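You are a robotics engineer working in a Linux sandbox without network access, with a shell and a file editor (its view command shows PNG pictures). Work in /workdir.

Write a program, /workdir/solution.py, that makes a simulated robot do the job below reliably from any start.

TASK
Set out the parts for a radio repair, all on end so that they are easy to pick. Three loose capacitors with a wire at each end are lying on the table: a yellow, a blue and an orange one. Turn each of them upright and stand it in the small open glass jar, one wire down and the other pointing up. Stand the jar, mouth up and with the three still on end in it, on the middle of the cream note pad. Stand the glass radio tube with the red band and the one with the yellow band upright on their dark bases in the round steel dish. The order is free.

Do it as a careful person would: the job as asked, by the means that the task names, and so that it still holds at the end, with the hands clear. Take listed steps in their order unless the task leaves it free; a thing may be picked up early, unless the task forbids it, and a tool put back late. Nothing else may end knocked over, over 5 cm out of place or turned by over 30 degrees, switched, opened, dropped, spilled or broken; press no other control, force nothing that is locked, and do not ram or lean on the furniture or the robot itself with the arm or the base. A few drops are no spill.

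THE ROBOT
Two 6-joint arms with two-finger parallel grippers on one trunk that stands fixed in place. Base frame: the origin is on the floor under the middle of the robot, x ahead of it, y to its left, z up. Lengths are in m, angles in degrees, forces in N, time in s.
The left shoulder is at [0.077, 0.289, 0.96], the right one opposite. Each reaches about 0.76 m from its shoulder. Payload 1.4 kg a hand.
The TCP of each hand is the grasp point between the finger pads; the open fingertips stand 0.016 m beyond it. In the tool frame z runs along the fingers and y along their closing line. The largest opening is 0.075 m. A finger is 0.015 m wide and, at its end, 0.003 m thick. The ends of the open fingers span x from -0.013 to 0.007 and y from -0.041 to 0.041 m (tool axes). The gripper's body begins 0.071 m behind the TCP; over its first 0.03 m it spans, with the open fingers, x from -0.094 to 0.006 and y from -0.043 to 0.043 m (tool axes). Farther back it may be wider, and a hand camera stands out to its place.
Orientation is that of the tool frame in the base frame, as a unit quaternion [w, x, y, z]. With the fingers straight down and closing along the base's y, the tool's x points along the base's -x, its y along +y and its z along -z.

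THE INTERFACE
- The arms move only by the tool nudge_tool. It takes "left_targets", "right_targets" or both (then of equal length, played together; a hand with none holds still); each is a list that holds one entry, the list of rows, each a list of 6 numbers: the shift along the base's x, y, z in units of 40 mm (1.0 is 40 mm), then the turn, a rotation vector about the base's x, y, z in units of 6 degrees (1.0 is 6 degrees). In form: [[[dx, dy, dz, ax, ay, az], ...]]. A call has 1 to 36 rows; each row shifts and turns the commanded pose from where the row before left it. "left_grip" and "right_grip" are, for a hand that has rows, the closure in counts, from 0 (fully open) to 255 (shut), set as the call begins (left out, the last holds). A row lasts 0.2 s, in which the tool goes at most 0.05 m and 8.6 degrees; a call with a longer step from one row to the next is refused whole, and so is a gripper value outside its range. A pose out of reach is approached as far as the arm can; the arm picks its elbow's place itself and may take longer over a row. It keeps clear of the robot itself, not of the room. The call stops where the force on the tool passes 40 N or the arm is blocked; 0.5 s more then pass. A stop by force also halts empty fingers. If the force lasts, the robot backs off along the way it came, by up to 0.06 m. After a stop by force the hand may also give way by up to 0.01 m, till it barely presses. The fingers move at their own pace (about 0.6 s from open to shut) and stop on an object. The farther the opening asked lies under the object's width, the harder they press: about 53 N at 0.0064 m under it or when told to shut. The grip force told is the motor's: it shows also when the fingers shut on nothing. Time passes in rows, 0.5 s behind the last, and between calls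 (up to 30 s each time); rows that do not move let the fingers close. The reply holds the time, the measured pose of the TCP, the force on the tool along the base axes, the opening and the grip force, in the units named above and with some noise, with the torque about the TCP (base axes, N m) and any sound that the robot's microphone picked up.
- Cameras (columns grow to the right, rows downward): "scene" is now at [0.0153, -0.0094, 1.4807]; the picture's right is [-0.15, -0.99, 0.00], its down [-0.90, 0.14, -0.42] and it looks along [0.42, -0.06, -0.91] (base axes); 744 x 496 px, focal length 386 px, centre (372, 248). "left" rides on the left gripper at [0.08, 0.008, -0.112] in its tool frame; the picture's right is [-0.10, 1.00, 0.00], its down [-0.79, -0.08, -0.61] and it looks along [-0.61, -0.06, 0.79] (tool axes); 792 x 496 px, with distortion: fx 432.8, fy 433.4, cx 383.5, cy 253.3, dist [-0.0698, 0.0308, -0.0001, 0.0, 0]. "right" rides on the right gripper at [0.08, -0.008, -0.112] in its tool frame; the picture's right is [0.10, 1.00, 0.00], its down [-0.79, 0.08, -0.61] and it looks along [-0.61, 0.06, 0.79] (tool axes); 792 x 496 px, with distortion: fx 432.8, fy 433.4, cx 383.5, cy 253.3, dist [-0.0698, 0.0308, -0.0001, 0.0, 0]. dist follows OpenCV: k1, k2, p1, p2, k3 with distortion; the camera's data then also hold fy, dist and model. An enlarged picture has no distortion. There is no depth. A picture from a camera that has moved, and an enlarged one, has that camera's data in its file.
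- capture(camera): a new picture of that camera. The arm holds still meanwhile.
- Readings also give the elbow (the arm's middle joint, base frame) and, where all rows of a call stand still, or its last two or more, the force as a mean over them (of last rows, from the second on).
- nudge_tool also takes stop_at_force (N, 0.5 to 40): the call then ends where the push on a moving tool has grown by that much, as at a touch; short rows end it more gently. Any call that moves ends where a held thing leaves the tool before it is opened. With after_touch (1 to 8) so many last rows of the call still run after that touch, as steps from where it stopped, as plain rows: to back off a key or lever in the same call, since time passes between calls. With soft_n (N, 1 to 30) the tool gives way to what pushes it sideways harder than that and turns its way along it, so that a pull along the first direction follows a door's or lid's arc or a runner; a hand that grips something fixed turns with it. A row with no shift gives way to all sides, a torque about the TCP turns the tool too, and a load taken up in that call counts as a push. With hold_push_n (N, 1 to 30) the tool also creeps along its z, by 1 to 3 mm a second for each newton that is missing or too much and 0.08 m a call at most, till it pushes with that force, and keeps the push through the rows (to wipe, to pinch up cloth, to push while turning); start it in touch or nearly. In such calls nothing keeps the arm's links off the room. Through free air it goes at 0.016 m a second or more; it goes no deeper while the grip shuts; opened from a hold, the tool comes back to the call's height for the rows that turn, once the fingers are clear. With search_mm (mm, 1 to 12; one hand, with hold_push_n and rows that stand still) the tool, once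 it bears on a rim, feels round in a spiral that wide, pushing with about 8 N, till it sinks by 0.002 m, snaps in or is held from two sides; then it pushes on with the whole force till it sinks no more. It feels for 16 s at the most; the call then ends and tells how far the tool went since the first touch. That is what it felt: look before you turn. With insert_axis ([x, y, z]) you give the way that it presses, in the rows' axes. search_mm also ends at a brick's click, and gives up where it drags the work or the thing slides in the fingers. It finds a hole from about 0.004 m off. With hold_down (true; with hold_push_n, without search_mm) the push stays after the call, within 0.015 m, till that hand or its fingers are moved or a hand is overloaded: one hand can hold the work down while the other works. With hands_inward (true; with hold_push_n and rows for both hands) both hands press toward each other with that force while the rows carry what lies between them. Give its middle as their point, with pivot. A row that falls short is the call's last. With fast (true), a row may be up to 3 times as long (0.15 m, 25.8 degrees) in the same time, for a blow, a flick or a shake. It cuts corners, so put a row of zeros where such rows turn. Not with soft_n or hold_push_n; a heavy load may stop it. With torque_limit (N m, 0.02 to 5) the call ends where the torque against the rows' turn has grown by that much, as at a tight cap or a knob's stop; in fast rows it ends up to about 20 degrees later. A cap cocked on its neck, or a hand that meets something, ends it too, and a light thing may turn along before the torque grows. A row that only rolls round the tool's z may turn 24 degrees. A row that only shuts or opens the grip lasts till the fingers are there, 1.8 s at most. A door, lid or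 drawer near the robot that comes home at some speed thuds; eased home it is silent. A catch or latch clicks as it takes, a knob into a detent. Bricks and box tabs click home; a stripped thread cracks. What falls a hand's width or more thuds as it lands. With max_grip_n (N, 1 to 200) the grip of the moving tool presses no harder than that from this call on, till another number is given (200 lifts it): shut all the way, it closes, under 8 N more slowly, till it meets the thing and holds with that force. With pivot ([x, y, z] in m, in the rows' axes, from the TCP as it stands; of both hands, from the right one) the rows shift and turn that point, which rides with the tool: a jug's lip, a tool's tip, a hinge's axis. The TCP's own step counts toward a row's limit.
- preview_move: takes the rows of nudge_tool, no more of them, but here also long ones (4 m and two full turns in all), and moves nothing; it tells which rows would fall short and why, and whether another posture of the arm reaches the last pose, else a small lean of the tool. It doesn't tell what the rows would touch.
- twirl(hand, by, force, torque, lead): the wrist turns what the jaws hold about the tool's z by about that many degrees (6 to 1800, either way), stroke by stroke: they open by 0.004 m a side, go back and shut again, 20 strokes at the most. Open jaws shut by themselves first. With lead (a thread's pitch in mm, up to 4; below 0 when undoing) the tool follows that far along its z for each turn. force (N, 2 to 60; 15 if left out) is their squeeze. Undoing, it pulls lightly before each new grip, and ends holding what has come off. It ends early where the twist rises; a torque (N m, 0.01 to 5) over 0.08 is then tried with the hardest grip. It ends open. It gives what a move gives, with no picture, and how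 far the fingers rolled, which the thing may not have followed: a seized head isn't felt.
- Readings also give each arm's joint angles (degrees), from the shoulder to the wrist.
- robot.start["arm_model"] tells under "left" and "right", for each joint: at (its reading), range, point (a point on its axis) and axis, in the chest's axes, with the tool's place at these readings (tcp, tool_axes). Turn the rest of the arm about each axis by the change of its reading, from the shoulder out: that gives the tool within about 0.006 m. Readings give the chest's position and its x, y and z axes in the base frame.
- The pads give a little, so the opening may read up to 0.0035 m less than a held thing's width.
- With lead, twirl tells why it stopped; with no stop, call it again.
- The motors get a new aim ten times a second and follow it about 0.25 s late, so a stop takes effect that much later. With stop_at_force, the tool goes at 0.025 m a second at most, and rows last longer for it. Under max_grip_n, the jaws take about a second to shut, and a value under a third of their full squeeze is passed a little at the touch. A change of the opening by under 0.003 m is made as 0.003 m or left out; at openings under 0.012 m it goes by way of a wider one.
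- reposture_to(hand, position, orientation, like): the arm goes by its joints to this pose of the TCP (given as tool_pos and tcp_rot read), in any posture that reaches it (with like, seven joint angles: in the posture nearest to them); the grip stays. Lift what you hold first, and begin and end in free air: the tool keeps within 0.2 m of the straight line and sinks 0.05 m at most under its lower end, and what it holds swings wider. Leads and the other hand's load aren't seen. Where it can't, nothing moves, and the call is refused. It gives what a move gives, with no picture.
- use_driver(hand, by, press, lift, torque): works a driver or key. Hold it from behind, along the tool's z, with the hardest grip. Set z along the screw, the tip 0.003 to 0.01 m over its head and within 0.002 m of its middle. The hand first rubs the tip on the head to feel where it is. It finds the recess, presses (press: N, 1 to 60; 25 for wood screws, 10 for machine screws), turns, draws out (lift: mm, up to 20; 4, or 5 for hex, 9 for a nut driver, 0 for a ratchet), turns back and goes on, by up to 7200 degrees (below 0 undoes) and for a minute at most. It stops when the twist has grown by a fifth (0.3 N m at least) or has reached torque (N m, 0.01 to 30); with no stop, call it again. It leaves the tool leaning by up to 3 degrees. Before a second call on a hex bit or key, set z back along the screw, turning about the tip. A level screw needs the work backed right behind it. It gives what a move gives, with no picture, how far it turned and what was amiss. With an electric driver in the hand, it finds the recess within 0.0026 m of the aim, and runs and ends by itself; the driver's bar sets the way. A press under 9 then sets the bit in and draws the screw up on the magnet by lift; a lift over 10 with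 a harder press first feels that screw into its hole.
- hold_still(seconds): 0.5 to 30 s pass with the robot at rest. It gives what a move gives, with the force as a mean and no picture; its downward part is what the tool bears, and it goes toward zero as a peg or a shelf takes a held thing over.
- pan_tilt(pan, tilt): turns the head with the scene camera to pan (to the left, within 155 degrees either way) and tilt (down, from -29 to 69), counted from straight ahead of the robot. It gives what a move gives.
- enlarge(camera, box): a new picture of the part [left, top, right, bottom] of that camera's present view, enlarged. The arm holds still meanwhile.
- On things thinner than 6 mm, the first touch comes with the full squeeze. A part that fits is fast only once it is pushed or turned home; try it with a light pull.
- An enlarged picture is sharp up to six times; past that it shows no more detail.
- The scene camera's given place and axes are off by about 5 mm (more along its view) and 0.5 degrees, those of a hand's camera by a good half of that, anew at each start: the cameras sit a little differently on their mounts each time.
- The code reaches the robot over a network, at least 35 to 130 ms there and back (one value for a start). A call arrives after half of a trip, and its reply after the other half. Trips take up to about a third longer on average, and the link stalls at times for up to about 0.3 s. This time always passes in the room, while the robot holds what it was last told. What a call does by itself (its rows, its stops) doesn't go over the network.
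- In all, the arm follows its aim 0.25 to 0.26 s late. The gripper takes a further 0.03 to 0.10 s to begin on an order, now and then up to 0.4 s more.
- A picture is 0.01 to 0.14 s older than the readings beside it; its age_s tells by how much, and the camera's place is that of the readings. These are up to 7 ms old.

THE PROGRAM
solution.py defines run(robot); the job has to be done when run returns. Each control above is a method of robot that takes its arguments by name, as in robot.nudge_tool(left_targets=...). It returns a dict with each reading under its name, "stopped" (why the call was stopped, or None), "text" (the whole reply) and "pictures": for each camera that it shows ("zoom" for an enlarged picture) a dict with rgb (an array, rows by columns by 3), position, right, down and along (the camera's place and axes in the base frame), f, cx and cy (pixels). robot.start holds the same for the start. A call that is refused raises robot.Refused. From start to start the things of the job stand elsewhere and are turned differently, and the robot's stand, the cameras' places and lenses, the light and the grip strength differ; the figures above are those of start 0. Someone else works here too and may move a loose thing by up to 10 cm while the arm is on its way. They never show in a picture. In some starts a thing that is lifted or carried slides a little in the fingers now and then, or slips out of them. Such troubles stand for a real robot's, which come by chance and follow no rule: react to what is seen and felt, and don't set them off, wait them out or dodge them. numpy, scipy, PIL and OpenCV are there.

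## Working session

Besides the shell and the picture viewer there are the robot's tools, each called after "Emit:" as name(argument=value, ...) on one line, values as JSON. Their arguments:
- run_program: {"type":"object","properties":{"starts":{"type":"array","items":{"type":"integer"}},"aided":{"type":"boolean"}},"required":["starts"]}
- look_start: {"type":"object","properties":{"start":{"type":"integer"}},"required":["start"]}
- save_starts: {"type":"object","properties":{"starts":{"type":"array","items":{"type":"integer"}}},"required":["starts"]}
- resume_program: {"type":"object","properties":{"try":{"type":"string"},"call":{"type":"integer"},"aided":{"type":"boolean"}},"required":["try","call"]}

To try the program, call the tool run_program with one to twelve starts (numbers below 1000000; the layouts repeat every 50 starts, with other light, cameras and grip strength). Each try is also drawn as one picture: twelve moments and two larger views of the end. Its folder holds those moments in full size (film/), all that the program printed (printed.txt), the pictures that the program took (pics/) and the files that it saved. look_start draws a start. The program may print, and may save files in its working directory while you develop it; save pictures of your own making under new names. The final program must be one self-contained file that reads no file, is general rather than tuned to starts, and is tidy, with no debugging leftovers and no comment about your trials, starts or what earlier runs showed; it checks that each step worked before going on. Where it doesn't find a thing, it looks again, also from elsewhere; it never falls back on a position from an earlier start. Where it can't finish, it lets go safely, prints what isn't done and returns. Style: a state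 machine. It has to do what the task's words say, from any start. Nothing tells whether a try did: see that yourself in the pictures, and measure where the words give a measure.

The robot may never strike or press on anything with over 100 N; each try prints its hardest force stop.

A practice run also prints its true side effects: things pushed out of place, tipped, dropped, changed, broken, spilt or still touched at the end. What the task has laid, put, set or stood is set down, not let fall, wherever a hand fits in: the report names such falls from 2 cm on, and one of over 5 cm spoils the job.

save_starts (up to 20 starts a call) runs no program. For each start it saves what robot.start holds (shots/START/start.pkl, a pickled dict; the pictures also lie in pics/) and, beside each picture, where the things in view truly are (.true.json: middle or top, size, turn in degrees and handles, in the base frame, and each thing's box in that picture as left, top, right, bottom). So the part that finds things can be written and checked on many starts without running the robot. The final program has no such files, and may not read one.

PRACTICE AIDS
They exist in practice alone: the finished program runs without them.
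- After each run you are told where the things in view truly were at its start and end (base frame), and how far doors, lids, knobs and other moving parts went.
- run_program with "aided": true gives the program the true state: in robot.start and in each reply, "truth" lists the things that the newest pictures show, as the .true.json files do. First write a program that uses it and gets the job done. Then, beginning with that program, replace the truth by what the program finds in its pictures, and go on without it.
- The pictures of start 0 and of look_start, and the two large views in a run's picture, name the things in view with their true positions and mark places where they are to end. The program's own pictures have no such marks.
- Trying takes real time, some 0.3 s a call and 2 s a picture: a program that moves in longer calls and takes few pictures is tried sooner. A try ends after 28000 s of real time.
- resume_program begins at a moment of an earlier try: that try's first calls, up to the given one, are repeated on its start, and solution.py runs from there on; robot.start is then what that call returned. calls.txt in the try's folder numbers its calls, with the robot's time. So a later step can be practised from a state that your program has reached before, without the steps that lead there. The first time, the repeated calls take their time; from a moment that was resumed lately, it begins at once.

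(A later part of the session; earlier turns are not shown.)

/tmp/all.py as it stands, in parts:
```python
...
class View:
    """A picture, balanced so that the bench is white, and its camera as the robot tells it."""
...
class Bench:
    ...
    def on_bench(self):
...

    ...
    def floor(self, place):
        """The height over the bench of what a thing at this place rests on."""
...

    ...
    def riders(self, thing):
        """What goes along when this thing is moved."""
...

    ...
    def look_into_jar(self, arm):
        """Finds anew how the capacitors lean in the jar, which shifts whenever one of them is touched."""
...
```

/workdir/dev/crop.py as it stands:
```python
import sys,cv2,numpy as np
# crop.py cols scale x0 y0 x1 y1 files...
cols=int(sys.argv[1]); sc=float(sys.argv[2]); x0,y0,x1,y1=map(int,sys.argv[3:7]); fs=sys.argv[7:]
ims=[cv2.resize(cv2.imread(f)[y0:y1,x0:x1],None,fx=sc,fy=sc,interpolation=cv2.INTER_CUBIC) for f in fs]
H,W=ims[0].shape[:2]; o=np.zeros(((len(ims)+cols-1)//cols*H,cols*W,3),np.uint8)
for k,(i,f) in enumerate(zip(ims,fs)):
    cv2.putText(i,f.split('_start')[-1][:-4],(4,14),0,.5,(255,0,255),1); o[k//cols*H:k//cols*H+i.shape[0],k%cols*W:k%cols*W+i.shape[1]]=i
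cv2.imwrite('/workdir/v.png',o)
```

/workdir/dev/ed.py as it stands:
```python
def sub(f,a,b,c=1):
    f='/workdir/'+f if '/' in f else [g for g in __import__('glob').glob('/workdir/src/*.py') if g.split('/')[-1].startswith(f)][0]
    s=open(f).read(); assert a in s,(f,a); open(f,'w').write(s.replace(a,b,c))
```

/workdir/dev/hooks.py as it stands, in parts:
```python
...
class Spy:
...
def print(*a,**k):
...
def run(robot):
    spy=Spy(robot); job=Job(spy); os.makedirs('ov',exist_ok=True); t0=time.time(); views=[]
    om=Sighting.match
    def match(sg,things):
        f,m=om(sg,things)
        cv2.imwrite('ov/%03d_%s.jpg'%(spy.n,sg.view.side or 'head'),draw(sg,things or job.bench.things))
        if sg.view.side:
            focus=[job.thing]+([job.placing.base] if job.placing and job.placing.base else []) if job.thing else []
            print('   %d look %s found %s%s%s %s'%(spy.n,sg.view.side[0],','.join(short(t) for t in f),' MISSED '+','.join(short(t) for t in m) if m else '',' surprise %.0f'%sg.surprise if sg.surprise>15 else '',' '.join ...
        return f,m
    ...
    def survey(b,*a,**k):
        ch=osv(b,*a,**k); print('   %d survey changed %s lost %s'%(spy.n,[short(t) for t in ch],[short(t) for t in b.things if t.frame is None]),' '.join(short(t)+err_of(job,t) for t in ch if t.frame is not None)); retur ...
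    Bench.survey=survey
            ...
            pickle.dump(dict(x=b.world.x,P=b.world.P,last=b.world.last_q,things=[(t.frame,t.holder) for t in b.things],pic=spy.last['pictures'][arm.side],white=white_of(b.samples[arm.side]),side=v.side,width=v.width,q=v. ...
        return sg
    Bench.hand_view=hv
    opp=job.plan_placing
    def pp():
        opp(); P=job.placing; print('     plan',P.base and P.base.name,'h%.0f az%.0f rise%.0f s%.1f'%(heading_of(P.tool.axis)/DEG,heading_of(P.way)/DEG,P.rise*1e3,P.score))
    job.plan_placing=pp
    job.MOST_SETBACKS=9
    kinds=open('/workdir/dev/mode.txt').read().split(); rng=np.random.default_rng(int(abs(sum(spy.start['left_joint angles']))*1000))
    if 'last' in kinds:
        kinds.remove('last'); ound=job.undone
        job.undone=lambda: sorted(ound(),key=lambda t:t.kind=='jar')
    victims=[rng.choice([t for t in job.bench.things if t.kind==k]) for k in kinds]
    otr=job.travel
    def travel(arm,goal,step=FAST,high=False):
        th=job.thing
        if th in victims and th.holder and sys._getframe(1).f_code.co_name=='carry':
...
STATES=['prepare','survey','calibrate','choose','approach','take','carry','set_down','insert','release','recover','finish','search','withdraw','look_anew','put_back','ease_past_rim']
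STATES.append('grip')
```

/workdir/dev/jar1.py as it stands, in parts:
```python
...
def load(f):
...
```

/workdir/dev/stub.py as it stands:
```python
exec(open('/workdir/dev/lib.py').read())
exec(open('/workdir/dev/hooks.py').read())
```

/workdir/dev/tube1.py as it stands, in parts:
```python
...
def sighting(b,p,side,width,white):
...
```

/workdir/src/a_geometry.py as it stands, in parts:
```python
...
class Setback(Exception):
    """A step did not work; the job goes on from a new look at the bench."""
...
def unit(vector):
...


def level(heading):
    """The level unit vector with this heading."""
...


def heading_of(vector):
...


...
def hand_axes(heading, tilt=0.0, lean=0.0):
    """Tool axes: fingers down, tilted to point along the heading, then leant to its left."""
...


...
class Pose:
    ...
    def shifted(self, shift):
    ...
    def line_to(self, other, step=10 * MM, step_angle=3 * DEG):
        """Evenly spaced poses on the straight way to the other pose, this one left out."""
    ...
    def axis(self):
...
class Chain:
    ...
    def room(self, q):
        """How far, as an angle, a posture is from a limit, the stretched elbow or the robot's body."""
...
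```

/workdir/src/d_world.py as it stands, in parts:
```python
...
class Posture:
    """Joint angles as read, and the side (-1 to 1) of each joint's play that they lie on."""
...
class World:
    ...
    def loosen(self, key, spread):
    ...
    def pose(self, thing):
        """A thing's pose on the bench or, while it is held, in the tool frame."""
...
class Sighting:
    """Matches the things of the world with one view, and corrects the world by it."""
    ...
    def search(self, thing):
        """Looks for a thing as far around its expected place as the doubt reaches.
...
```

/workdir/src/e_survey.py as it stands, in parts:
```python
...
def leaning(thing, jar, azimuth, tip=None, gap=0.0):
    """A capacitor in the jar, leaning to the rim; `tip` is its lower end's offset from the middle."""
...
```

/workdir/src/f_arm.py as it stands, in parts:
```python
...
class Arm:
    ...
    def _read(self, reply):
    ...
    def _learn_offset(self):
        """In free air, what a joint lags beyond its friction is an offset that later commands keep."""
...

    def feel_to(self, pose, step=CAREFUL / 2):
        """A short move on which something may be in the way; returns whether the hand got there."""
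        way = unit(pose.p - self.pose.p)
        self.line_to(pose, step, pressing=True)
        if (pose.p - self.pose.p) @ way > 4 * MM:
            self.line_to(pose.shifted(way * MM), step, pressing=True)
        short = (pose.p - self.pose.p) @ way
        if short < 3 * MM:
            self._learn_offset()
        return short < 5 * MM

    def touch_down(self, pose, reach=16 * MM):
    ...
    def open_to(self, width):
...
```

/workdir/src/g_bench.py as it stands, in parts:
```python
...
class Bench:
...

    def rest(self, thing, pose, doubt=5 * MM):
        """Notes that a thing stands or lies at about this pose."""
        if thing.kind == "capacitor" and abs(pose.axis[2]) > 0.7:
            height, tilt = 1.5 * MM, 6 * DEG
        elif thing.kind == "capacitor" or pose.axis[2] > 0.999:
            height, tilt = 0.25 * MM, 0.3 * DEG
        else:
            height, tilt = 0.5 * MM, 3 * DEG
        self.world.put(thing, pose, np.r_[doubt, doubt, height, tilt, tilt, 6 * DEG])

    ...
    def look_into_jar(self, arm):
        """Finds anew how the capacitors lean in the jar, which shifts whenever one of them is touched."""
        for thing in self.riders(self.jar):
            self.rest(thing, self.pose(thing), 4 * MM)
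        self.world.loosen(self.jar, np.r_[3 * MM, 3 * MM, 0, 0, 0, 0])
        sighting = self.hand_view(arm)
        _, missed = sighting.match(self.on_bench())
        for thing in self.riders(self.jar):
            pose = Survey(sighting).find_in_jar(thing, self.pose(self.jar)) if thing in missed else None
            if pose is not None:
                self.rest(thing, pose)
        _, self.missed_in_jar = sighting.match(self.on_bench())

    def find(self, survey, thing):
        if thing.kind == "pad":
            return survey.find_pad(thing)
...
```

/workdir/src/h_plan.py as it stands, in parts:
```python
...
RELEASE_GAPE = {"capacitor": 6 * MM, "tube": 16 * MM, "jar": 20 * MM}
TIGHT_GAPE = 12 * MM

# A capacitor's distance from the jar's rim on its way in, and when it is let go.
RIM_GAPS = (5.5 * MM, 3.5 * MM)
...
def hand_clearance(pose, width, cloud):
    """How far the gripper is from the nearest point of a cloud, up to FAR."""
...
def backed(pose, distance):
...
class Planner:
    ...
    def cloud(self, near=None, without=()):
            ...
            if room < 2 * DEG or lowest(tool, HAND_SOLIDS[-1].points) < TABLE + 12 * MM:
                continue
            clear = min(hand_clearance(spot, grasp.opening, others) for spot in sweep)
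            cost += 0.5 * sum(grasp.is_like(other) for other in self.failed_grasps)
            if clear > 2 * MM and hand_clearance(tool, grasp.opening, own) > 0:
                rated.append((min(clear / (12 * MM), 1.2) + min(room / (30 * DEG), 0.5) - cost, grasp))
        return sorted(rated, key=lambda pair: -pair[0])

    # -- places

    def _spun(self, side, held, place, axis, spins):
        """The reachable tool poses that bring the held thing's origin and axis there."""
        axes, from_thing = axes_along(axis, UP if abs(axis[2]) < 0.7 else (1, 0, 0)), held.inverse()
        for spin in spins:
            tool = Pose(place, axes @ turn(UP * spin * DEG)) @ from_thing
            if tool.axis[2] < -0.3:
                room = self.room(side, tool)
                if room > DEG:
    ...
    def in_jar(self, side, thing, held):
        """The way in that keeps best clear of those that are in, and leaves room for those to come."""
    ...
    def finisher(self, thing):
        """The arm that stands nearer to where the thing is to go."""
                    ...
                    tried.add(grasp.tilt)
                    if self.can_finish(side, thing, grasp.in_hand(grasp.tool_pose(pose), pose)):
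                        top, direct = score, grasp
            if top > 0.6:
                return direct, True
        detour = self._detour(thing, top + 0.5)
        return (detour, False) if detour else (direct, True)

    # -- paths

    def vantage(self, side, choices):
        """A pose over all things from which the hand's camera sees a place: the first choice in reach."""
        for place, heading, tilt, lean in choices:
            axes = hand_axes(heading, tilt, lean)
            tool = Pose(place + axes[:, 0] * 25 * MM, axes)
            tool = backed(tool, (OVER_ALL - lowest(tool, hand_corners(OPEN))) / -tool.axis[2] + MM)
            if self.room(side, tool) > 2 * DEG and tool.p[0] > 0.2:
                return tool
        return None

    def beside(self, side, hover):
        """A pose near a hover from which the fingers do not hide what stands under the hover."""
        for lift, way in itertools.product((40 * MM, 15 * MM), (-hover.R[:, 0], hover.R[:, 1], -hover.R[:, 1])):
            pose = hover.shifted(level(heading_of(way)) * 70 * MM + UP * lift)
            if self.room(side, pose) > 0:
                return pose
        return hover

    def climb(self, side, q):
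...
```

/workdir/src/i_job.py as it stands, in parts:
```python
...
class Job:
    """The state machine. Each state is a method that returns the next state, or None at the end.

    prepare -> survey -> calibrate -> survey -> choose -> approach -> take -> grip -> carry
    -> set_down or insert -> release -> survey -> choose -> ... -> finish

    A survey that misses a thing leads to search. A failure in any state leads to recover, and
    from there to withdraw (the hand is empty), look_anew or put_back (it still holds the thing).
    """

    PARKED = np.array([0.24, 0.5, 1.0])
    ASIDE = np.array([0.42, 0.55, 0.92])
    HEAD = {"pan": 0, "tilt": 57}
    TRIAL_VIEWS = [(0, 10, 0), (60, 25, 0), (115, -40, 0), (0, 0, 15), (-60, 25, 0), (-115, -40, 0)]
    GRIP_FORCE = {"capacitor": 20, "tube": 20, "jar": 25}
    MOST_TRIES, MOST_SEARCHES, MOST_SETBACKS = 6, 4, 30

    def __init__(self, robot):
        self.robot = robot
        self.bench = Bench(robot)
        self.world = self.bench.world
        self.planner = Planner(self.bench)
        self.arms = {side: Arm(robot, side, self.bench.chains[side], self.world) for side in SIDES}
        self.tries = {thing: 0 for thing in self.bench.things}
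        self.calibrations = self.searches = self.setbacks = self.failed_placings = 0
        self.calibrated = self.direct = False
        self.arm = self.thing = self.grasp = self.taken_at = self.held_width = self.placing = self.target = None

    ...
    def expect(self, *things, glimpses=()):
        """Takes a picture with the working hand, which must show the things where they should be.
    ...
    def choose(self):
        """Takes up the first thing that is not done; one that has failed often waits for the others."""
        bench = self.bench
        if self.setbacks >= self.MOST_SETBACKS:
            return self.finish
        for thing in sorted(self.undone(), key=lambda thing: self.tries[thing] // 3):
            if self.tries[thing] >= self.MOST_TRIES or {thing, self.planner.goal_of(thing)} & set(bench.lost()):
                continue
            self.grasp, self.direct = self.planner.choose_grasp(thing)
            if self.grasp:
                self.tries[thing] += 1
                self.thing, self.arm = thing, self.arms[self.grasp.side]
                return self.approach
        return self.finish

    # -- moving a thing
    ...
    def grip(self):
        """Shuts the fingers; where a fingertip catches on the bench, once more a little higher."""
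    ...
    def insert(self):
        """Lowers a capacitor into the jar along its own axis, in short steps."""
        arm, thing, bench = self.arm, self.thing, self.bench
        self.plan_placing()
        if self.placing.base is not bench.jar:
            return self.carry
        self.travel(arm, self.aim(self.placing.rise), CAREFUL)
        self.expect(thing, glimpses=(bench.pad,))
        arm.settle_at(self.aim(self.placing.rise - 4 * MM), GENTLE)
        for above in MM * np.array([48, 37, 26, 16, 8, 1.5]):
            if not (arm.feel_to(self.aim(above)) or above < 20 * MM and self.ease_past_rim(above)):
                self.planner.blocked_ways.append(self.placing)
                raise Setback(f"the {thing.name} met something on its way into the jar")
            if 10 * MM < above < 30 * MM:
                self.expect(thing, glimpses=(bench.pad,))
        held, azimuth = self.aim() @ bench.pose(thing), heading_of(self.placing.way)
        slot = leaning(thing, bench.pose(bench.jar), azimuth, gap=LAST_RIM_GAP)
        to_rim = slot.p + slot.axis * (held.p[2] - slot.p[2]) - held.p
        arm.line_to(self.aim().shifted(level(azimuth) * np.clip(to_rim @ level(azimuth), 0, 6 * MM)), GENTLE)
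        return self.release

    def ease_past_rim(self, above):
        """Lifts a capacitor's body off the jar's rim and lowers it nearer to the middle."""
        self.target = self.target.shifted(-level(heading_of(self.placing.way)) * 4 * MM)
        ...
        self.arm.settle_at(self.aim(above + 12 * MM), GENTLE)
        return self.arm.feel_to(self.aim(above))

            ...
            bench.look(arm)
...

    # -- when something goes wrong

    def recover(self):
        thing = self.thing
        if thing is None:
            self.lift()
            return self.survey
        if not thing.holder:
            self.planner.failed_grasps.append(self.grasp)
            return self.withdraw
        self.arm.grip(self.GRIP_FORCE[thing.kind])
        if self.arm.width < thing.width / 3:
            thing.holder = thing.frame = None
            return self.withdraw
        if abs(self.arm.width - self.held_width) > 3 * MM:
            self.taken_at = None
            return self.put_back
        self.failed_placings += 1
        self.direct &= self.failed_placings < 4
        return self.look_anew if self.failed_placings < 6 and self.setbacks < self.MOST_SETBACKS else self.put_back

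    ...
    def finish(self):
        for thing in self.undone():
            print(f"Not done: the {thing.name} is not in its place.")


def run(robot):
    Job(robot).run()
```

```bash
cd /workdir && cat > /tmp/e.py <<'E'
exec(open('/workdir/dev/ed.py').read())
sub('f','''    def feel_to(self, pose, step=CAREFUL / 2):
        """A short move on which something may be in the way; returns whether the hand got there."""
        way = unit(pose.p - self.pose.p)
        self.line_to(pose, step, pressing=True)
        if (pose.p - self.pose.p) @ way > 4 * MM:
            self.line_to(pose.shifted(way * MM), step, pressing=True)
        short = (pose.p - self.pose.p) @ way
        if short < 3 * MM:
            self._learn_offset()
        return short < 5 * MM
''','''    def feel_to(self, pose, within):
        """A short move on which something may be in the way; returns whether the hand got there."""
        way = unit(pose.p - self.pose.p)
        for beyond in (0.0, 2 * MM):
            self.line_to(pose.shifted(way * beyond), CAREFUL / 2, pressing=True)
            short = (pose.p - self.pose.p) @ way
            if short < within - MM:
                break
        if short < 3 * MM:
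            self._learn_offset()
        return short < within
''')
sub('i','''        for above in MM * np.array([48, 37, 26, 16, 8, 1.5]):
            if not (arm.feel_to(self.aim(above)) or above < 20 * MM and self.ease_past_rim(above)):
''','''        for above, within in MM * np.array([(48, 5), (37, 5), (26, 5), (16, 5), (8, 5), (1.5, 3)]):
            if not (arm.feel_to(self.aim(above), within) or above < 20 * MM and self.ease_past_rim(above, within)):
''')
sub('i','def ease_past_rim(self, above):','def ease_past_rim(self, above, within):')
sub('i','return self.arm.feel_to(self.aim(above))','return self.arm.feel_to(self.aim(above), within)')
sub('g','''    def rest(self, thing, pose''','''    def hanging(self):
        """The capacitors in the jar that hang on the others, with the lower wire short of the floor."""
        return [thing for thing in self.riders(self.jar)
                if (self.pose(thing).p - self.pose(self.jar).p)[2] > JAR_FLOOR + WIRE_END + 3.5 * MM]

    def rest(self, thing, pose''')
sub('g','''        """Finds anew how the capacitors lean in the jar, which shifts whenever one of them is touched."""
''','''        """Finds anew how the capacitors lean in the jar, which shifts whenever one of them is touched.

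        A look from above tells little of their heights, which are left to the next view.
        """
''')
sub('g','''        _, self.missed_in_jar = sighting.match(self.on_bench())
''','''        _, self.missed_in_jar = sighting.match(self.on_bench())
        for thing in self.riders(self.jar):
            self.world.loosen(thing, np.r_[0, 0, 3 * MM, 0, 0, 0])
''')
sub('h','''    # -- paths
''','''    # -- paths

    def stroke(self, side, thing):
        """The first and last pose in which shut fingers brush a capacitor's upper wire out over the rim."""
        jar, place = self.bench.pose(self.bench.jar).p, self.bench.pose(thing).p
        outward, tips = heading_of(place - jar), np.r_[jar[:2], place[2] + WIRE_END - 12 * MM]
        for tilt, off in itertools.product((0, 15, 30), (90, -90)):
            axes = hand_axes(outward + off * DEG, tilt * DEG)
            first, last = (backed(Pose(tips + level(outward) * way, axes), 16 * MM) for way in (-12 * MM, 17 * MM))
            if self.room(side, first, last, first.shifted(UP * BACK), last.shifted(UP * BACK)) > 5 * DEG:
                return first, last
        raise Setback(f"the {side} arm cannot reach the {thing.name}")
''')
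sub('i','''                return self.approach
        return self.finish
''','''                return self.approach
        return self.brush if bench.hanging() and self.brushings < self.MOST_BRUSHINGS else self.finish
''')
sub('i','MOST_TRIES, MOST_SEARCHES, MOST_SETBACKS = 6, 4, 30','MOST_TRIES, MOST_SEARCHES, MOST_BRUSHINGS, MOST_SETBACKS = 6, 4, 3, 30')
sub('i','self.calibrations = self.searches = self.setbacks','self.calibrations = self.searches = self.brushings = self.setbacks')
sub('i','''    # -- when something goes wrong
''','''    # -- when something goes wrong

    def brush(self):
        """Leans a capacitor that hangs on the others outward, so that it sinks to the jar's floor."""
        bench, planner, thing = self.bench, self.planner, self.bench.hanging()[0]
        self.brushings += 1
        self.arm = arm = self.arms[planner.finisher(thing)]
        arm.open_to(0.0)
        self.travel(arm, planner.stroke(arm.side, thing)[0].shifted(UP * BACK), high=True)
        self.expect(bench.jar)
        if thing in bench.hanging():
            first, last = planner.stroke(arm.side, thing)
            self.travel(arm, first.shifted(UP * 25 * MM), CAREFUL)
            arm.line_to(first, GENTLE)
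            arm.line_to(last, GENTLE)
            arm.line_to(last.shifted(UP * BACK), CAREFUL / 2)
            bench.rest(thing, leaning(thing, bench.pose(bench.jar), heading_of(last.p - first.p), np.zeros(3)))
            bench.look_into_jar(arm)
        return self.survey
''')
sub('i','''    A survey that misses a thing leads to search. A failure in any state leads to recover, and
    from there to withdraw (the hand is empty), look_anew or put_back (it still holds the thing).
''','''    A survey that misses a thing leads to search, and a capacitor that has not sunk to the jar's
    floor to brush. A failure in any state leads to recover, and from there to withdraw (the hand
    is empty), or to look_anew or put_back (it still holds the thing).
''')
sub('i','''            print(f"Not done: the {thing.name} is not in its place.")
''','''            print(f"Not done: the {thing.name} is not in its place.")
        for thing in self.bench.hanging():
            print(f"Not done: the {thing.name} is in the jar, but does not seem to reach its floor.")
''')
# hooks
sub('dev/hooks.py',"STATES.append('grip')","STATES+=['grip','brush']")
sub('dev/hooks.py',"""    spy=Spy(robot); job=Job(spy);""","""    spy=Spy(robot); kinds=open('/workdir/dev/mode.txt').read().split(); again=None
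    if kinds and kinds[0].startswith('runs/'):
        run_=kinds.pop(0); again=pickle.load(open(sorted(glob.glob('/workdir/'+run_+'/st/*.pkl'))[-1],'rb')); spy.start=again['start']
        for c,p in spy.start['pictures'].items(): p['rgb']=cv2.imread('/workdir/%s/pics/000_%s.png'%(run_,c))[...,::-1].copy()
    job=Job(spy)
    if again:
        rep=spy.hold_still(seconds=.5); w=job.world; w.x,w.P,w.last_q=again['x'].copy(),again['P'].copy(),again['last']
        for a in job.arms.values(): a._read(rep)
        for t,(fr,h) in zip(job.bench.things,again['things']): t.frame,t.holder=fr,h
        job.calibrated=True; v=View(again['pic'],again['white']); v.side,v.width,v.posture=again['side'],again['width'],Posture(again['q'],again['play'])
        job.bench.hand_view=lambda arm: Sighting(w,v); job.bench.look_into_jar(None); del job.bench.hand_view
   """)
sub('dev/hooks.py',"""    kinds=open('/workdir/dev/mode.txt').read().split(); rng=""","""    rng=""")
sub('dev/hooks.py',"""for t in ch if t.frame is not None)); return ch""","""for t in ch if t.frame is not None),'heights',*['%s %.1f/%.1f'%(short(t),(b.pose(t).p-b.pose(b.jar).p)[2]*1e3,(spy.T[TN[t.name]]['centre'][2]-spy.T[TN['jar']]['centre'][2]+.026)*1e3) for t in b.riders(b.jar) if spy.T]); return ch""")
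E
python3 /tmp/e.py; sed -n '/^def run/,/om=Sighting/p' dev/hooks.py | cut -c1-120; tail -4 runs/018_start24/calls.txt | cut -c1-150; ls runs/018_start24/st runs/016_start1/st;  echo runs/018_start24 > dev/mode.txt
```

```text
def run(robot):
    spy=Spy(robot); kinds=open('/workdir/dev/mode.txt').read().split(); again=None
    if kinds and kinds[0].startswith('runs/'):
        run_=kinds.pop(0); again=pickle.load(open(sorted(glob.glob('/workdir/'+run_+'/st/*.pkl'))[-1],'rb')); spy.start=
        for c,p in spy.start['pictures'].items(): p['rgb']=cv2.imread('/workdir/%s/pics/000_%s.png'%(run_,c))[...,::-1].
    job=Job(spy)
    if again:
        rep=spy.hold_still(seconds=.5); w=job.world; w.x,w.P,w.last_q=again['x'].copy(),again['P'].copy(),again['last']
        for a in job.arms.values(): a._read(rep)
        for t,(fr,h) in zip(job.bench.things,again['things']): t.frame,t.holder=fr,h
        job.calibrated=True; v=View(again['pic'],again['white']); v.side,v.width,v.posture=again['side'],again['width'],
        job.bench.hand_view=lambda arm: Sighting(w,v); job.bench.look_into_jar(None); del job.bench.hand_view
    os.makedirs('ov',exist_ok=True); t0=time.time(); views=[]
    om=Sighting.match
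235 438.6 s capture
236 444.0 s nudge_tool
237 444.0 s enlarge
238 444.1 s enlarge
runs/018_start24/st:
124.pkl
140.pkl
183.pkl
199.pkl
219.pkl
235.pklls: cannot access 'runs/016_start1/st': No such file or directory
```

Emit:
resume_program(try="018_start24", call=238, aided=true)

```text
start 24: the program ran to its end; ended at 493 s after 26 calls; force stops 0; side effects: none; picture: runs/022_start24/film.png
truly, at the start (base frame, m): electrolytic capacitor middle [0.305, 0.178, 0.766], turned -89.0 degrees; nut jar top [0.494, 0.011, 0.764], turned -11.0 degrees; dipped film capacitor middle [0.355, -0.081, 0.767], turned 114.0 degrees; polyester capacitor middle [0.381, 0.127, 0.765], turned 118.0 degrees; small glass jar middle [0.494, 0.011, 0.786], turned -11.0 degrees; stock list pad middle [0.449, 0.254, 0.762], turned 90.0 degrees; six-volt radio tube middle [0.418, -0.184, 0.802], turned 153.0 degrees; dish top [0.415, -0.357, 0.774], turned -65.0 degrees; four-volt radio tube middle [0.43, -0.113, 0.807], turned -156.0 degrees; steel parts dish middle [0.415, -0.357, 0.781], turned -65.0 degrees; old paper capacitor middle [0.585, -0.235, 0.768], turned -80.0 degrees; large carbon resistor middle [0.585, 0.0, 0.764], turned -82.0 degrees; tester test key middle [0.691, -0.234, 0.8], slid to -0.0 (shut 0.0, open 0.002); film resistor middle [0.635, -0.035, 0.764], turned -102.0 degrees; tester range dial middle [0.693, -0.284, 0.808], turned to 0.0 degrees (shut 0.0, open 120.0); sponge middle [0.5, -0.54, 0.776]
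truly, at the end (base frame, m): electrolytic capacitor middle [0.443, 0.245, 0.81], turned 95.0 degrees; nut jar top [0.452, 0.247, 0.768], turned 151.0 degrees; dipped film capacitor middle [0.457, 0.244, 0.809], turned -85.0 degrees; polyester capacitor middle [0.451, 0.258, 0.82], turned 16.0 degrees; small glass jar middle [0.452, 0.247, 0.79], turned 151.0 degrees; stock list pad middle [0.449, 0.254, 0.762], turned 90.0 degrees; six-volt radio tube middle [0.446, -0.359, 0.816], turned 134.0 degrees; dish top [0.415, -0.357, 0.774], turned -65.0 degrees; four-volt radio tube middle [0.403, -0.379, 0.821], turned -168.0 degrees; steel parts dish middle [0.415, -0.357, 0.781], turned -65.0 degrees; sponge middle [0.5, -0.54, 0.776]; parts scale tare button middle [0.604, -0.51, 0.779], slid to -0.0 (shut 0.0, open 0.002); jar lid middle [0.57, 0.3, 0.766], turned -90.0 degrees
truly, parts that move: tester test key slides from 0 (shut) to 2 (open) mm: -0 at the start, -0 to -0 on the way, -0 at the end; tester range dial turns from 0 (shut) to 120 (open) degrees: 0 at the start, 0 to 0 on the way, 0 at the end; parts scale tare button slides from 0 (shut) to 2 (open) mm: -0 at the start, -0 to -0 on the way, -0 at the end
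END jar-pad [ 3 -7 28] caps [ 5 -3 45]/113 [-9 -2 46]/116 [-1 11 56]/90 tubes [31 -2 35]/0 [-12 -22  40]/0
END calls 26 t 493.3 real 58 {'hold_still': 1, 'pan_tilt': 1, 'enlarge': 4, 'nudge_tool': 44, 'capture': 4}
```

```bash
cd /workdir && cut -c1-200 runs/022_start24/log.txt; ls runs/022_start24/ov; python3 dev/crop.py 3 1.2 170 60 600 400 runs/022_start24/ov/*_left.jpg
```

```text
1 t=445 prepare
   4 survey changed [] lost []  heights cB 54.2/46.0 cO 45.9/45.0 cY 51.1/56.0
4 t=447 brush
   7 look l found cB,cO,cY,jar,pad 
   12 look l found cB,cO,cY,jar,pad 
   12 look l found cB,cO,cY,jar,pad 
   15 survey changed [] lost []  heights cB 50.1/46.0 cO 46.4/45.0 cY 56.7/56.0
15 t=473 brush
   18 look l found cB,cO,cY,jar,pad 
   23 look l found cB,cO,cY,jar,pad 
   23 look l found cB,cO,cY,jar,pad 
   26 survey changed [] lost []  heights cB 53.5/46.0 cO 44.6/45.0 cY 52.3/56.0
26 t=493 finish
END jar-pad [ 3 -7 28] caps [ 5 -3 45]/113 [-9 -2 46]/116 [-1 11 56]/90 tubes [31 -2 35]/0 [-12 -22  40]/0
END calls 26 t 493.3 real 58 {'hold_still': 1, 'pan_tilt': 1, 'enlarge': 4, 'nudge_tool': 44, 'capture': 4}
004_head.jpg
007_left.jpg
012_left.jpg
015_head.jpg
018_left.jpg
023_left.jpg
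026_head.jpg
```

View /workdir/v.png

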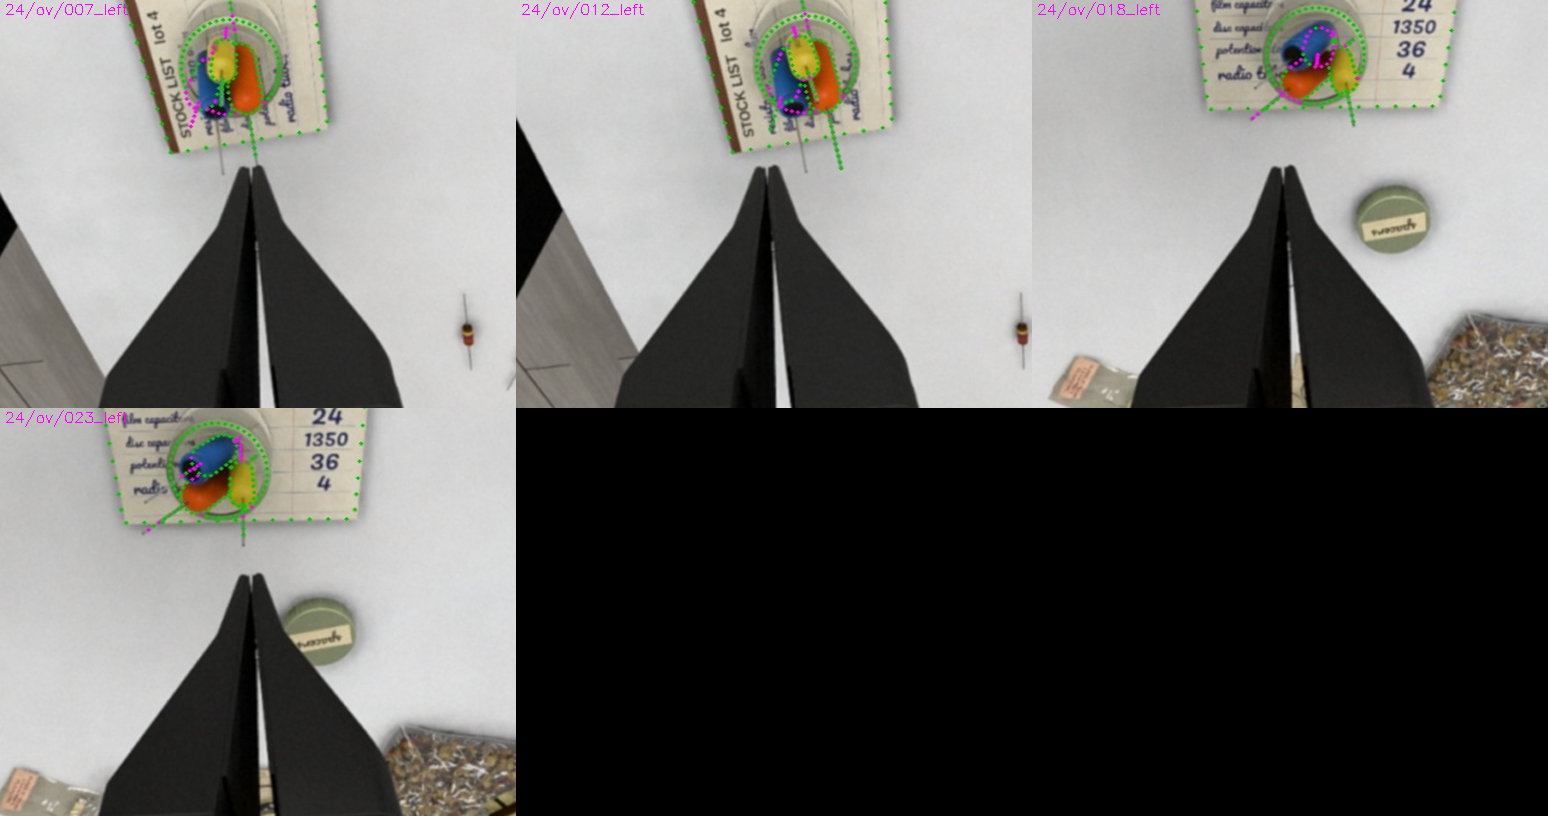

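```bash
cd /workdir && cat > /tmp/e.py <<'E'
exec(open('/workdir/dev/ed.py').read())
sub('g','''        """Finds anew how the capacitors lean in the jar, which shifts whenever one of them is touched.

        A look from above tells little of their heights, which are left to the next view.
        """
        for thing in self.riders(self.jar):
            self.rest(thing, self.pose(thing), 4 * MM)
''','''        """Finds anew how the capacitors lean in the jar, which shifts whenever one of them is touched."""
        for thing in self.riders(self.jar):
            self.rest(thing, self.pose(thing), 4 * MM)
''')
sub('g','''        for thing in self.riders(self.jar):
            self.world.loosen(thing, np.r_[0, 0, 3 * MM, 0, 0, 0])
''','')
sub('g','''            height, tilt = 1.5 * MM, 6 * DEG
''','''            crowded = all(other is thing or self.in_jar(other) for other in self.capacitors)
            height, tilt = 3.5 * MM if crowded else 1.5 * MM, 6 * DEG
''')
sub('h','for way in (-12 * MM, 17 * MM))','for way in (-12 * MM, 26 * MM))')
E
python3 /tmp/e.py
```

```text
(no output)
```

Emit:
resume_program(try="018_start24", call=238, aided=true)

```text
start 24: the program ran to its end; ended at 509 s after 37 calls; force stops 0; side effects: none; picture: runs/023_start24/film.png
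truly, at the start (base frame, m): electrolytic capacitor middle [0.305, 0.178, 0.766], turned -89.0 degrees; nut jar top [0.494, 0.011, 0.764], turned -11.0 degrees; dipped film capacitor middle [0.355, -0.081, 0.767], turned 114.0 degrees; polyester capacitor middle [0.381, 0.127, 0.765], turned 118.0 degrees; small glass jar middle [0.494, 0.011, 0.786], turned -11.0 degrees; stock list pad middle [0.449, 0.254, 0.762], turned 90.0 degrees; six-volt radio tube middle [0.418, -0.184, 0.802], turned 153.0 degrees; dish top [0.415, -0.357, 0.774], turned -65.0 degrees; four-volt radio tube middle [0.43, -0.113, 0.807], turned -156.0 degrees; steel parts dish middle [0.415, -0.357, 0.781], turned -65.0 degrees; old paper capacitor middle [0.585, -0.235, 0.768], turned -80.0 degrees; large carbon resistor middle [0.585, 0.0, 0.764], turned -82.0 degrees; tester test key middle [0.691, -0.234, 0.8], slid to -0.0 (shut 0.0, open 0.002); film resistor middle [0.635, -0.035, 0.764], turned -102.0 degrees; tester range dial middle [0.693, -0.284, 0.808], turned to 0.0 degrees (shut 0.0, open 120.0); sponge middle [0.5, -0.54, 0.776]
truly, at the end (base frame, m): electrolytic capacitor middle [0.443, 0.245, 0.811], turned 95.0 degrees; nut jar top [0.452, 0.247, 0.768], turned 151.0 degrees; dipped film capacitor middle [0.457, 0.244, 0.809], turned -94.0 degrees; polyester capacitor middle [0.451, 0.26, 0.821], turned 82.0 degrees; small glass jar middle [0.452, 0.247, 0.79], turned 151.0 degrees; stock list pad middle [0.449, 0.254, 0.762], turned 90.0 degrees; six-volt radio tube middle [0.446, -0.359, 0.816], turned 134.0 degrees; dish top [0.415, -0.357, 0.774], turned -65.0 degrees; four-volt radio tube middle [0.403, -0.379, 0.821], turned -168.0 degrees; steel parts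 dish middle [0.415, -0.357, 0.781], turned -65.0 degrees; sponge middle [0.5, -0.54, 0.776]; parts scale tare button middle [0.604, -0.51, 0.779], slid to -0.0 (shut 0.0, open 0.002); jar lid middle [0.57, 0.3, 0.766], turned -90.0 degrees
truly, parts that move: tester test key slides from 0 (shut) to 2 (open) mm: -0 at the start, -0 to -0 on the way, -0 at the end; tester range dial turns from 0 (shut) to 120 (open) degrees: 0 at the start, 0 to 0 on the way, 0 at the end; parts scale tare button slides from 0 (shut) to 2 (open) mm: -0 at the start, -0 to -0 on the way, -0 at the end
Not done: the yellow capacitor is in the jar, but does not seem to reach its floor.
END jar-pad [ 3 -7 28] caps [ 5 -3 45]/114 [-9 -2 47]/116 [-1 13 57]/117 tubes [31 -2 35]/0 [-12 -22  40]/0
END calls 37 t 508.9 real 78 {'hold_still': 1, 'pan_tilt': 1, 'enlarge': 5, 'nudge_tool': 60, 'capture': 6}
```

```bash
cd /workdir && cut -c1-200 runs/023_start24/log.txt
```

```text
1 t=445 prepare
   4 survey changed [] lost []  heights cB 52.9/46.0 cO 46.4/45.0 cY 57.4/56.0
4 t=447 brush
   7 look l found cO,cY,jar,pad MISSED cB 
   12 look l found cB,cO,cY,jar,pad 
   12 look l found cB,cO,cY,jar,pad 
   15 survey changed [] lost []  heights cB 47.8/47.0 cO 46.3/45.0 cY 54.3/57.0
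15 t=467 brush
   18 look l found cB,cO,cY,jar,pad 
   23 look l found cB,cO,cY,jar,pad 
   23 look l found cB,cO,cY,jar,pad 
   26 survey changed [] lost []  heights cB 46.7/47.0 cO 46.2/45.0 cY 56.0/57.0
26 t=488 brush
   29 look l found cB,cO,cY,jar,pad 
   34 look l found cB,cO,cY,jar,pad 
   34 look l found cB,cO,cY,jar,pad 
   37 survey changed [] lost []  heights cB 43.8/47.0 cO 46.1/45.0 cY 55.5/57.0
37 t=509 finish
Not done: the yellow capacitor is in the jar, but does not seem to reach its floor.
END jar-pad [ 3 -7 28] caps [ 5 -3 45]/114 [-9 -2 47]/116 [-1 13 57]/117 tubes [31 -2 35]/0 [-12 -22  40]/0
END calls 37 t 508.9 real 78 {'hold_still': 1, 'pan_tilt': 1, 'enlarge': 5, 'nudge_tool': 60, 'capture': 6}
```

```bash
cd /workdir && cat > /tmp/e.py <<'E'
exec(open('/workdir/dev/ed.py').read())
s=open('/workdir/src/h_plan.py').read()
a=s.index('\n    def stroke('); b=s.index('\n    def vantage(')
s=s[:a]+s[b:]
s=s.replace('''    # -- places
''','''    def pinch(self, side, thing):
        """The tool pose with a standing capacitor's upper wire between the fingers, clear of the others."""
        pose = self.bench.pose(thing)
        wire = pose.p + pose.axis * np.sign(pose.axis[2]) * 20 * MM
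        others, bearing = self.cloud(wire, [thing]), self.bearing(side, wire)
        tools = [backed(Pose(wire, hand_axes(bearing + off * DEG, tilt * DEG)), 16 * MM)
                 for tilt in (0, 15) for off in range(-120, 121, 20)]
        tools = [tool for tool in tools if self.room(side, tool, tool.shifted(UP * PINCH_RISE)) > 5 * DEG]
        if not tools:
            raise Setback(f"the {side} arm cannot reach the {thing.name}")
        return max(tools, key=lambda tool: hand_clearance(tool, PINCH_GAPE, others))

    # -- places
''')
s=s.replace('TIGHT_GAPE = 12 * MM\n','TIGHT_GAPE = 12 * MM\nPINCH_GAPE, PINCH_RISE = 16 * MM, 50 * MM\n')
open('/workdir/src/h_plan.py','w').write(s)
s=open('/workdir/src/i_job.py').read()
a=s.index('    def brush('); b=s.index('    def recover(')
s=s[:a]+'''    def seat(self):
        """Takes a capacitor that hangs on the others by its upper wire, and eases it down between them."""
        bench, planner, thing = self.bench, self.planner, self.bench.hanging()[0]
        self.seatings += 1
        self.arm = arm = self.arms[planner.finisher(thing)]
        arm.open_to(PINCH_GAPE)
        self.travel(arm, planner.pinch(arm.side, thing).shifted(UP * PINCH_RISE), high=True)
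        self.expect(bench.jar)
        if thing not in bench.hanging():
            return self.survey
        tool = planner.pinch(arm.side, thing)
        self.travel(arm, tool.shifted(UP * 35 * MM), CAREFUL)
        arm.line_to(tool, GENTLE)
        try:
            arm.grip(self.GRIP_FORCE["capacitor"])
            arm.line_to(arm.pose.shifted(-UP * 8 * MM), GENTLE, pressing=True)
        finally:
            arm.open_to(PINCH_GAPE)
        arm.line_to(tool.shifted(UP * PINCH_RISE), CAREFUL / 2)
        bench.rest(thing, bench.pose(thing).shifted(-UP * 3 * MM))
        bench.look_into_jar(arm)
        return self.survey

'''+s[b:]
s=s.replace('brushings','seatings').replace('BRUSHINGS','SEATINGS').replace('self.brush ','self.seat ').replace('floor to brush.','floor to seat.').replace('6, 4, 3, 30','6, 4, 2, 30')
open('/workdir/src/i_job.py','w').write(s)
sub('dev/hooks.py',"'brush'","'seat'")
E
python3 /tmp/e.py
```

```text
(no output)
```

Emit:
resume_program(try="018_start24", call=238, aided=true)

```text
start 24: the program ran to its end; ended at 503 s after 30 calls; force stops 0; side effects: none; picture: runs/024_start24/film.png
truly, at the start (base frame, m): electrolytic capacitor middle [0.305, 0.178, 0.766], turned -89.0 degrees; nut jar top [0.494, 0.011, 0.764], turned -11.0 degrees; dipped film capacitor middle [0.355, -0.081, 0.767], turned 114.0 degrees; polyester capacitor middle [0.381, 0.127, 0.765], turned 118.0 degrees; small glass jar middle [0.494, 0.011, 0.786], turned -11.0 degrees; stock list pad middle [0.449, 0.254, 0.762], turned 90.0 degrees; six-volt radio tube middle [0.418, -0.184, 0.802], turned 153.0 degrees; dish top [0.415, -0.357, 0.774], turned -65.0 degrees; four-volt radio tube middle [0.43, -0.113, 0.807], turned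 -156.0 degrees; steel parts dish middle [0.415, -0.357, 0.781], turned -65.0 degrees; old paper capacitor middle [0.585, -0.235, 0.768], turned -80.0 degrees; large carbon resistor middle [0.585, 0.0, 0.764], turned -82.0 degrees; tester test key middle [0.691, -0.234, 0.8], slid to -0.0 (shut 0.0, open 0.002); film resistor middle [0.635, -0.035, 0.764], turned -102.0 degrees; tester range dial middle [0.693, -0.284, 0.808], turned to 0.0 degrees (shut 0.0, open 120.0); sponge middle [0.5, -0.54, 0.776]
truly, at the end (base frame, m): electrolytic capacitor middle [0.443, 0.245, 0.811], turned 92.0 degrees; nut jar top [0.452, 0.247, 0.768], turned 149.0 degrees; dipped film capacitor middle [0.457, 0.243, 0.809], turned -96.0 degrees; polyester capacitor middle [0.45, 0.257, 0.818], turned -165.0 degrees; small glass jar middle [0.452, 0.247, 0.79], turned 149.0 degrees; stock list pad middle [0.449, 0.254, 0.762], turned 90.0 degrees; six-volt radio tube middle [0.446, -0.359, 0.816], turned 134.0 degrees; dish top [0.415, -0.357, 0.774], turned -65.0 degrees; four-volt radio tube middle [0.403, -0.379, 0.821], turned -168.0 degrees; steel parts dish middle [0.415, -0.357, 0.781], turned -65.0 degrees; sponge middle [0.5, -0.54, 0.776]; parts scale tare button middle [0.604, -0.51, 0.779], slid to -0.0 (shut 0.0, open 0.002); jar lid middle [0.57, 0.3, 0.766], turned -90.0 degrees
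truly, parts that move: tester test key slides from 0 (shut) to 2 (open) mm: -0 at the start, -0 to -0 on the way, -0 at the end; tester range dial turns from 0 (shut) to 120 (open) degrees: 0 at the start, 0 to 0 on the way, 0 at the end; parts scale tare button slides from 0 (shut) to 2 (open) mm: -0 at the start, -0 to -0 on the way, -0 at the end
Not done: the yellow capacitor is in the jar, but does not seem to reach its floor.
END jar-pad [ 3 -7 28] caps [ 5 -4 45]/117 [-9 -2 47]/115 [-2 10 54]/90 tubes [31 -2 35]/0 [-12 -22  40]/0
END calls 30 t 503.2 real 76 {'hold_still': 1, 'pan_tilt': 1, 'enlarge': 5, 'nudge_tool': 60, 'capture': 4}
```

```bash
cd /workdir && cut -c1-200 runs/024_start24/log.txt; python3 - <<'E'
import pickle,numpy as np
for n,nm,k,rep in pickle.load(open('runs/024_start24/calls.pkl','rb')):
    if nm=='nudge_tool' and 7<n<16 and 'left_targets' in k: print(n,np.round(np.array(rep['left_tool_pos'])*1e3,1),'w%.1f'%(rep['left_width']*1e3),'cmd',np.round(np.sum(k['left_targets'][0],axis=0)[:3]*40,1),'F',rep['left_contact_force'])
E
```

```text
1 t=445 prepare
   4 survey changed [] lost []  heights cB 52.9/46.0 cO 46.4/45.0 cY 57.4/56.0
4 t=447 seat
   7 look l found cO,cY,jar,pad MISSED cB 
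   14 look l found cO,cY,jar,pad MISSED cB 
   14 look l found cB,cO,cY,jar,pad 
   17 survey changed [] lost []  heights cB 47.1/47.0 cO 48.6/45.0 cY 55.9/55.0
17 t=471 seat
   20 look l found cB,cO,cY,jar 
   27 look l found cB,cO,cY,jar 
   27 look l found cB,cO,cY,jar 
   30 survey changed [] lost []  heights cB 48.6/47.0 cO 46.8/45.0 cY 55.4/54.0
30 t=503 finish
Not done: the yellow capacitor is in the jar, but does not seem to reach its floor.
END jar-pad [ 3 -7 28] caps [ 5 -4 45]/117 [-9 -2 47]/115 [-2 10 54]/90 tubes [31 -2 35]/0 [-12 -22  40]/0
END calls 30 t 503.2 real 76 {'hold_still': 1, 'pan_tilt': 1, 'enlarge': 5, 'nudge_tool': 60, 'capture': 4}
8 [451.5 255.9 892.5] w16.3 cmd [ -1.1   1.2 -19.5] F [-0.4, 0.9, 1.3]
9 [452.8 256.  854.8] w16.3 cmd [  0.5   0.3 -37.4] F [0.4, 0.2, 2.1]
10 [451.3 256.  851.7] w0.0 cmd [0. 0. 0.] F [-0.9, 1.4, 0.5]
11 [451.4 255.9 849.9] w0.0 cmd [-0.5  0.  -8.8] F [1.5, 0.2, 4.3]
12 [453.9 256.1 847.9] w16.0 cmd [0. 0. 0.] F [0.6, 0.3, 3.0]
13 [451.9 255.7 906.3] w16.0 cmd [ 3.7 -0.4 74.2] F [-0.5, 0.7, -1.5]
15 [ 243.4  490.9 1001.9] w16.0 cmd [-209.6  236.3   86.7] F [-2.2, -2.4, -1.1]
```

```bash
cd /workdir && python3 - <<'E'
exec(open('/workdir/dev/ed.py').read())
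sub('i','arm.line_to(arm.pose.shifted(-UP * 8 * MM), GENTLE, pressing=True)','arm.line_to(arm.pose.shifted(-UP * 20 * MM), GENTLE, pressing=True)')
E
```

```text
(no output)
```

Emit:
resume_program(try="018_start24", call=238, aided=true)

```text
start 24: the program ran to its end; ended at 499 s after 30 calls; force stops 0; side effects: none; picture: runs/025_start24/film.png
truly, at the start (base frame, m): electrolytic capacitor middle [0.305, 0.178, 0.766], turned -89.0 degrees; nut jar top [0.494, 0.011, 0.764], turned -11.0 degrees; dipped film capacitor middle [0.355, -0.081, 0.767], turned 114.0 degrees; polyester capacitor middle [0.381, 0.127, 0.765], turned 118.0 degrees; small glass jar middle [0.494, 0.011, 0.786], turned -11.0 degrees; stock list pad middle [0.449, 0.254, 0.762], turned 90.0 degrees; six-volt radio tube middle [0.418, -0.184, 0.802], turned 153.0 degrees; dish top [0.415, -0.357, 0.774], turned -65.0 degrees; four-volt radio tube middle [0.43, -0.113, 0.807], turned -156.0 degrees; steel parts dish middle [0.415, -0.357, 0.781], turned -65.0 degrees; old paper capacitor middle [0.585, -0.235, 0.768], turned -80.0 degrees; large carbon resistor middle [0.585, 0.0, 0.764], turned -82.0 degrees; tester test key middle [0.691, -0.234, 0.8], slid to -0.0 (shut 0.0, open 0.002); film resistor middle [0.635, -0.035, 0.764], turned -102.0 degrees; tester range dial middle [0.693, -0.284, 0.808], turned to 0.0 degrees (shut 0.0, open 120.0); sponge middle [0.5, -0.54, 0.776]
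truly, at the end (base frame, m): electrolytic capacitor middle [0.449, 0.243, 0.81], turned 93.0 degrees; nut jar top [0.457, 0.245, 0.768], turned 149.0 degrees; dipped film capacitor middle [0.463, 0.242, 0.81], turned -103.0 degrees; polyester capacitor middle [0.455, 0.254, 0.814], turned -114.0 degrees; small glass jar middle [0.457, 0.245, 0.79], turned 149.0 degrees; stock list pad middle [0.449, 0.254, 0.762], turned 90.0 degrees; six-volt radio tube middle [0.446, -0.359, 0.816], turned 134.0 degrees; dish top [0.415, -0.357, 0.774], turned -65.0 degrees; four-volt radio tube middle [0.403, -0.379, 0.821], turned -168.0 degrees; steel parts dish middle [0.415, -0.357, 0.781], turned -65.0 degrees; sponge middle [0.5, -0.54, 0.776]; parts scale tare button middle [0.604, -0.51, 0.779], slid to -0.0 (shut 0.0, open 0.002); jar lid middle [0.57, 0.3, 0.766], turned -90.0 degrees
truly, parts that move: tester test key slides from 0 (shut) to 2 (open) mm: -0 at the start, -0 to -0 on the way, -0 at the end; tester range dial turns from 0 (shut) to 120 (open) degrees: 0 at the start, 0 to 0 on the way, 0 at the end; parts scale tare button slides from 0 (shut) to 2 (open) mm: -0 at the start, -0 to -0 on the way, -0 at the end
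Not done: the yellow capacitor is in the jar, but does not seem to reach its floor.
END jar-pad [ 8 -9 28] caps [ 6 -3 46]/117 [-8 -2 46]/117 [-2  9 50]/80 tubes [31 -2 35]/0 [-12 -22  40]/0
END calls 30 t 498.8 real 74 {'hold_still': 1, 'pan_tilt': 1, 'enlarge': 4, 'nudge_tool': 59, 'capture': 5}
```

```bash
cd /workdir && cut -c1-200 runs/025_start24/log.txt; python3 - <<'E'
import pickle,numpy as np
for n,nm,k,rep in pickle.load(open('runs/025_start24/calls.pkl','rb')):
    if nm=='nudge_tool' and (8<n<14 or 21<n<27) and 'left_targets' in k: print(n,np.round(np.array(rep['left_tool_pos'])*1e3,1),'w%.1f'%(rep['left_width']*1e3),'cmd',np.round(np.sum(k['left_targets'][0],axis=0)[:3]*40,1),'F',rep['left_contact_force'])
E
```

```text
1 t=445 prepare
   4 survey changed [] lost []  heights cB 52.7/46.0 cO 46.4/45.0 cY 57.4/56.0
4 t=447 seat
   7 look l found cO,cY,jar,pad MISSED cB 
   14 look l found cO,cY,jar MISSED cB 
   14 look l found cO,cY,jar MISSED cB 
   17 survey changed [] lost []  heights cB 54.5/46.0 cO 47.1/45.0 cY 55.4/55.0
17 t=473 seat
   20 look l found cO,cY,jar MISSED cB 
   27 look l found cO,cY,jar MISSED cB 
   27 look l found cB,cO,cY,jar 
   30 survey changed [] lost []  heights cB 46.5/46.0 cO 48.7/46.0 cY 54.2/50.0
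30 t=499 finish
Not done: the yellow capacitor is in the jar, but does not seem to reach its floor.
END jar-pad [ 8 -9 28] caps [ 6 -3 46]/117 [-8 -2 46]/117 [-2  9 50]/80 tubes [31 -2 35]/0 [-12 -22  40]/0
END calls 30 t 498.8 real 74 {'hold_still': 1, 'pan_tilt': 1, 'enlarge': 4, 'nudge_tool': 59, 'capture': 5}
9 [450.7 254.  853.9] w16.3 cmd [ -0.8   1.7 -42.1] F [1.3, 0.4, 1.1]
10 [450.4 253.9 853.4] w0.3 cmd [0. 0. 0.] F [-1.0, 1.4, -0.3]
11 [451.4 254.8 849.9] w0.3 cmd [ -2.1   0.2 -22.2] F [3.1, -0.3, 11.0]
12 [451.2 254.7 838.8] w16.3 cmd [0. 0. 0.] F [-1.2, 0.1, 2.5]
13 [453.1 253.5 916. ] w16.3 cmd [ 6.5 -0.9 93.7] F [0.1, 0.4, -1.8]
22 [444.  246.1 852.1] w16.3 cmd [ -0.8   1.8 -36.4] F [-0.6, 1.1, 1.5]
23 [444.4 246.6 851.6] w0.0 cmd [0. 0. 0.] F [-1.8, -0.4, 2.1]
24 [445.8 246.6 848.9] w0.0 cmd [ -0.6   0.1 -21. ] F [0.6, -0.1, 12.2]
25 [449.7 243.9 840.2] w16.0 cmd [0. 0. 0.] F [1.6, -1.6, 6.3]
26 [441.2 248.2 909.3] w16.0 cmd [ 0.5  3.2 89.9] F [1.3, -0.7, -1.0]
```

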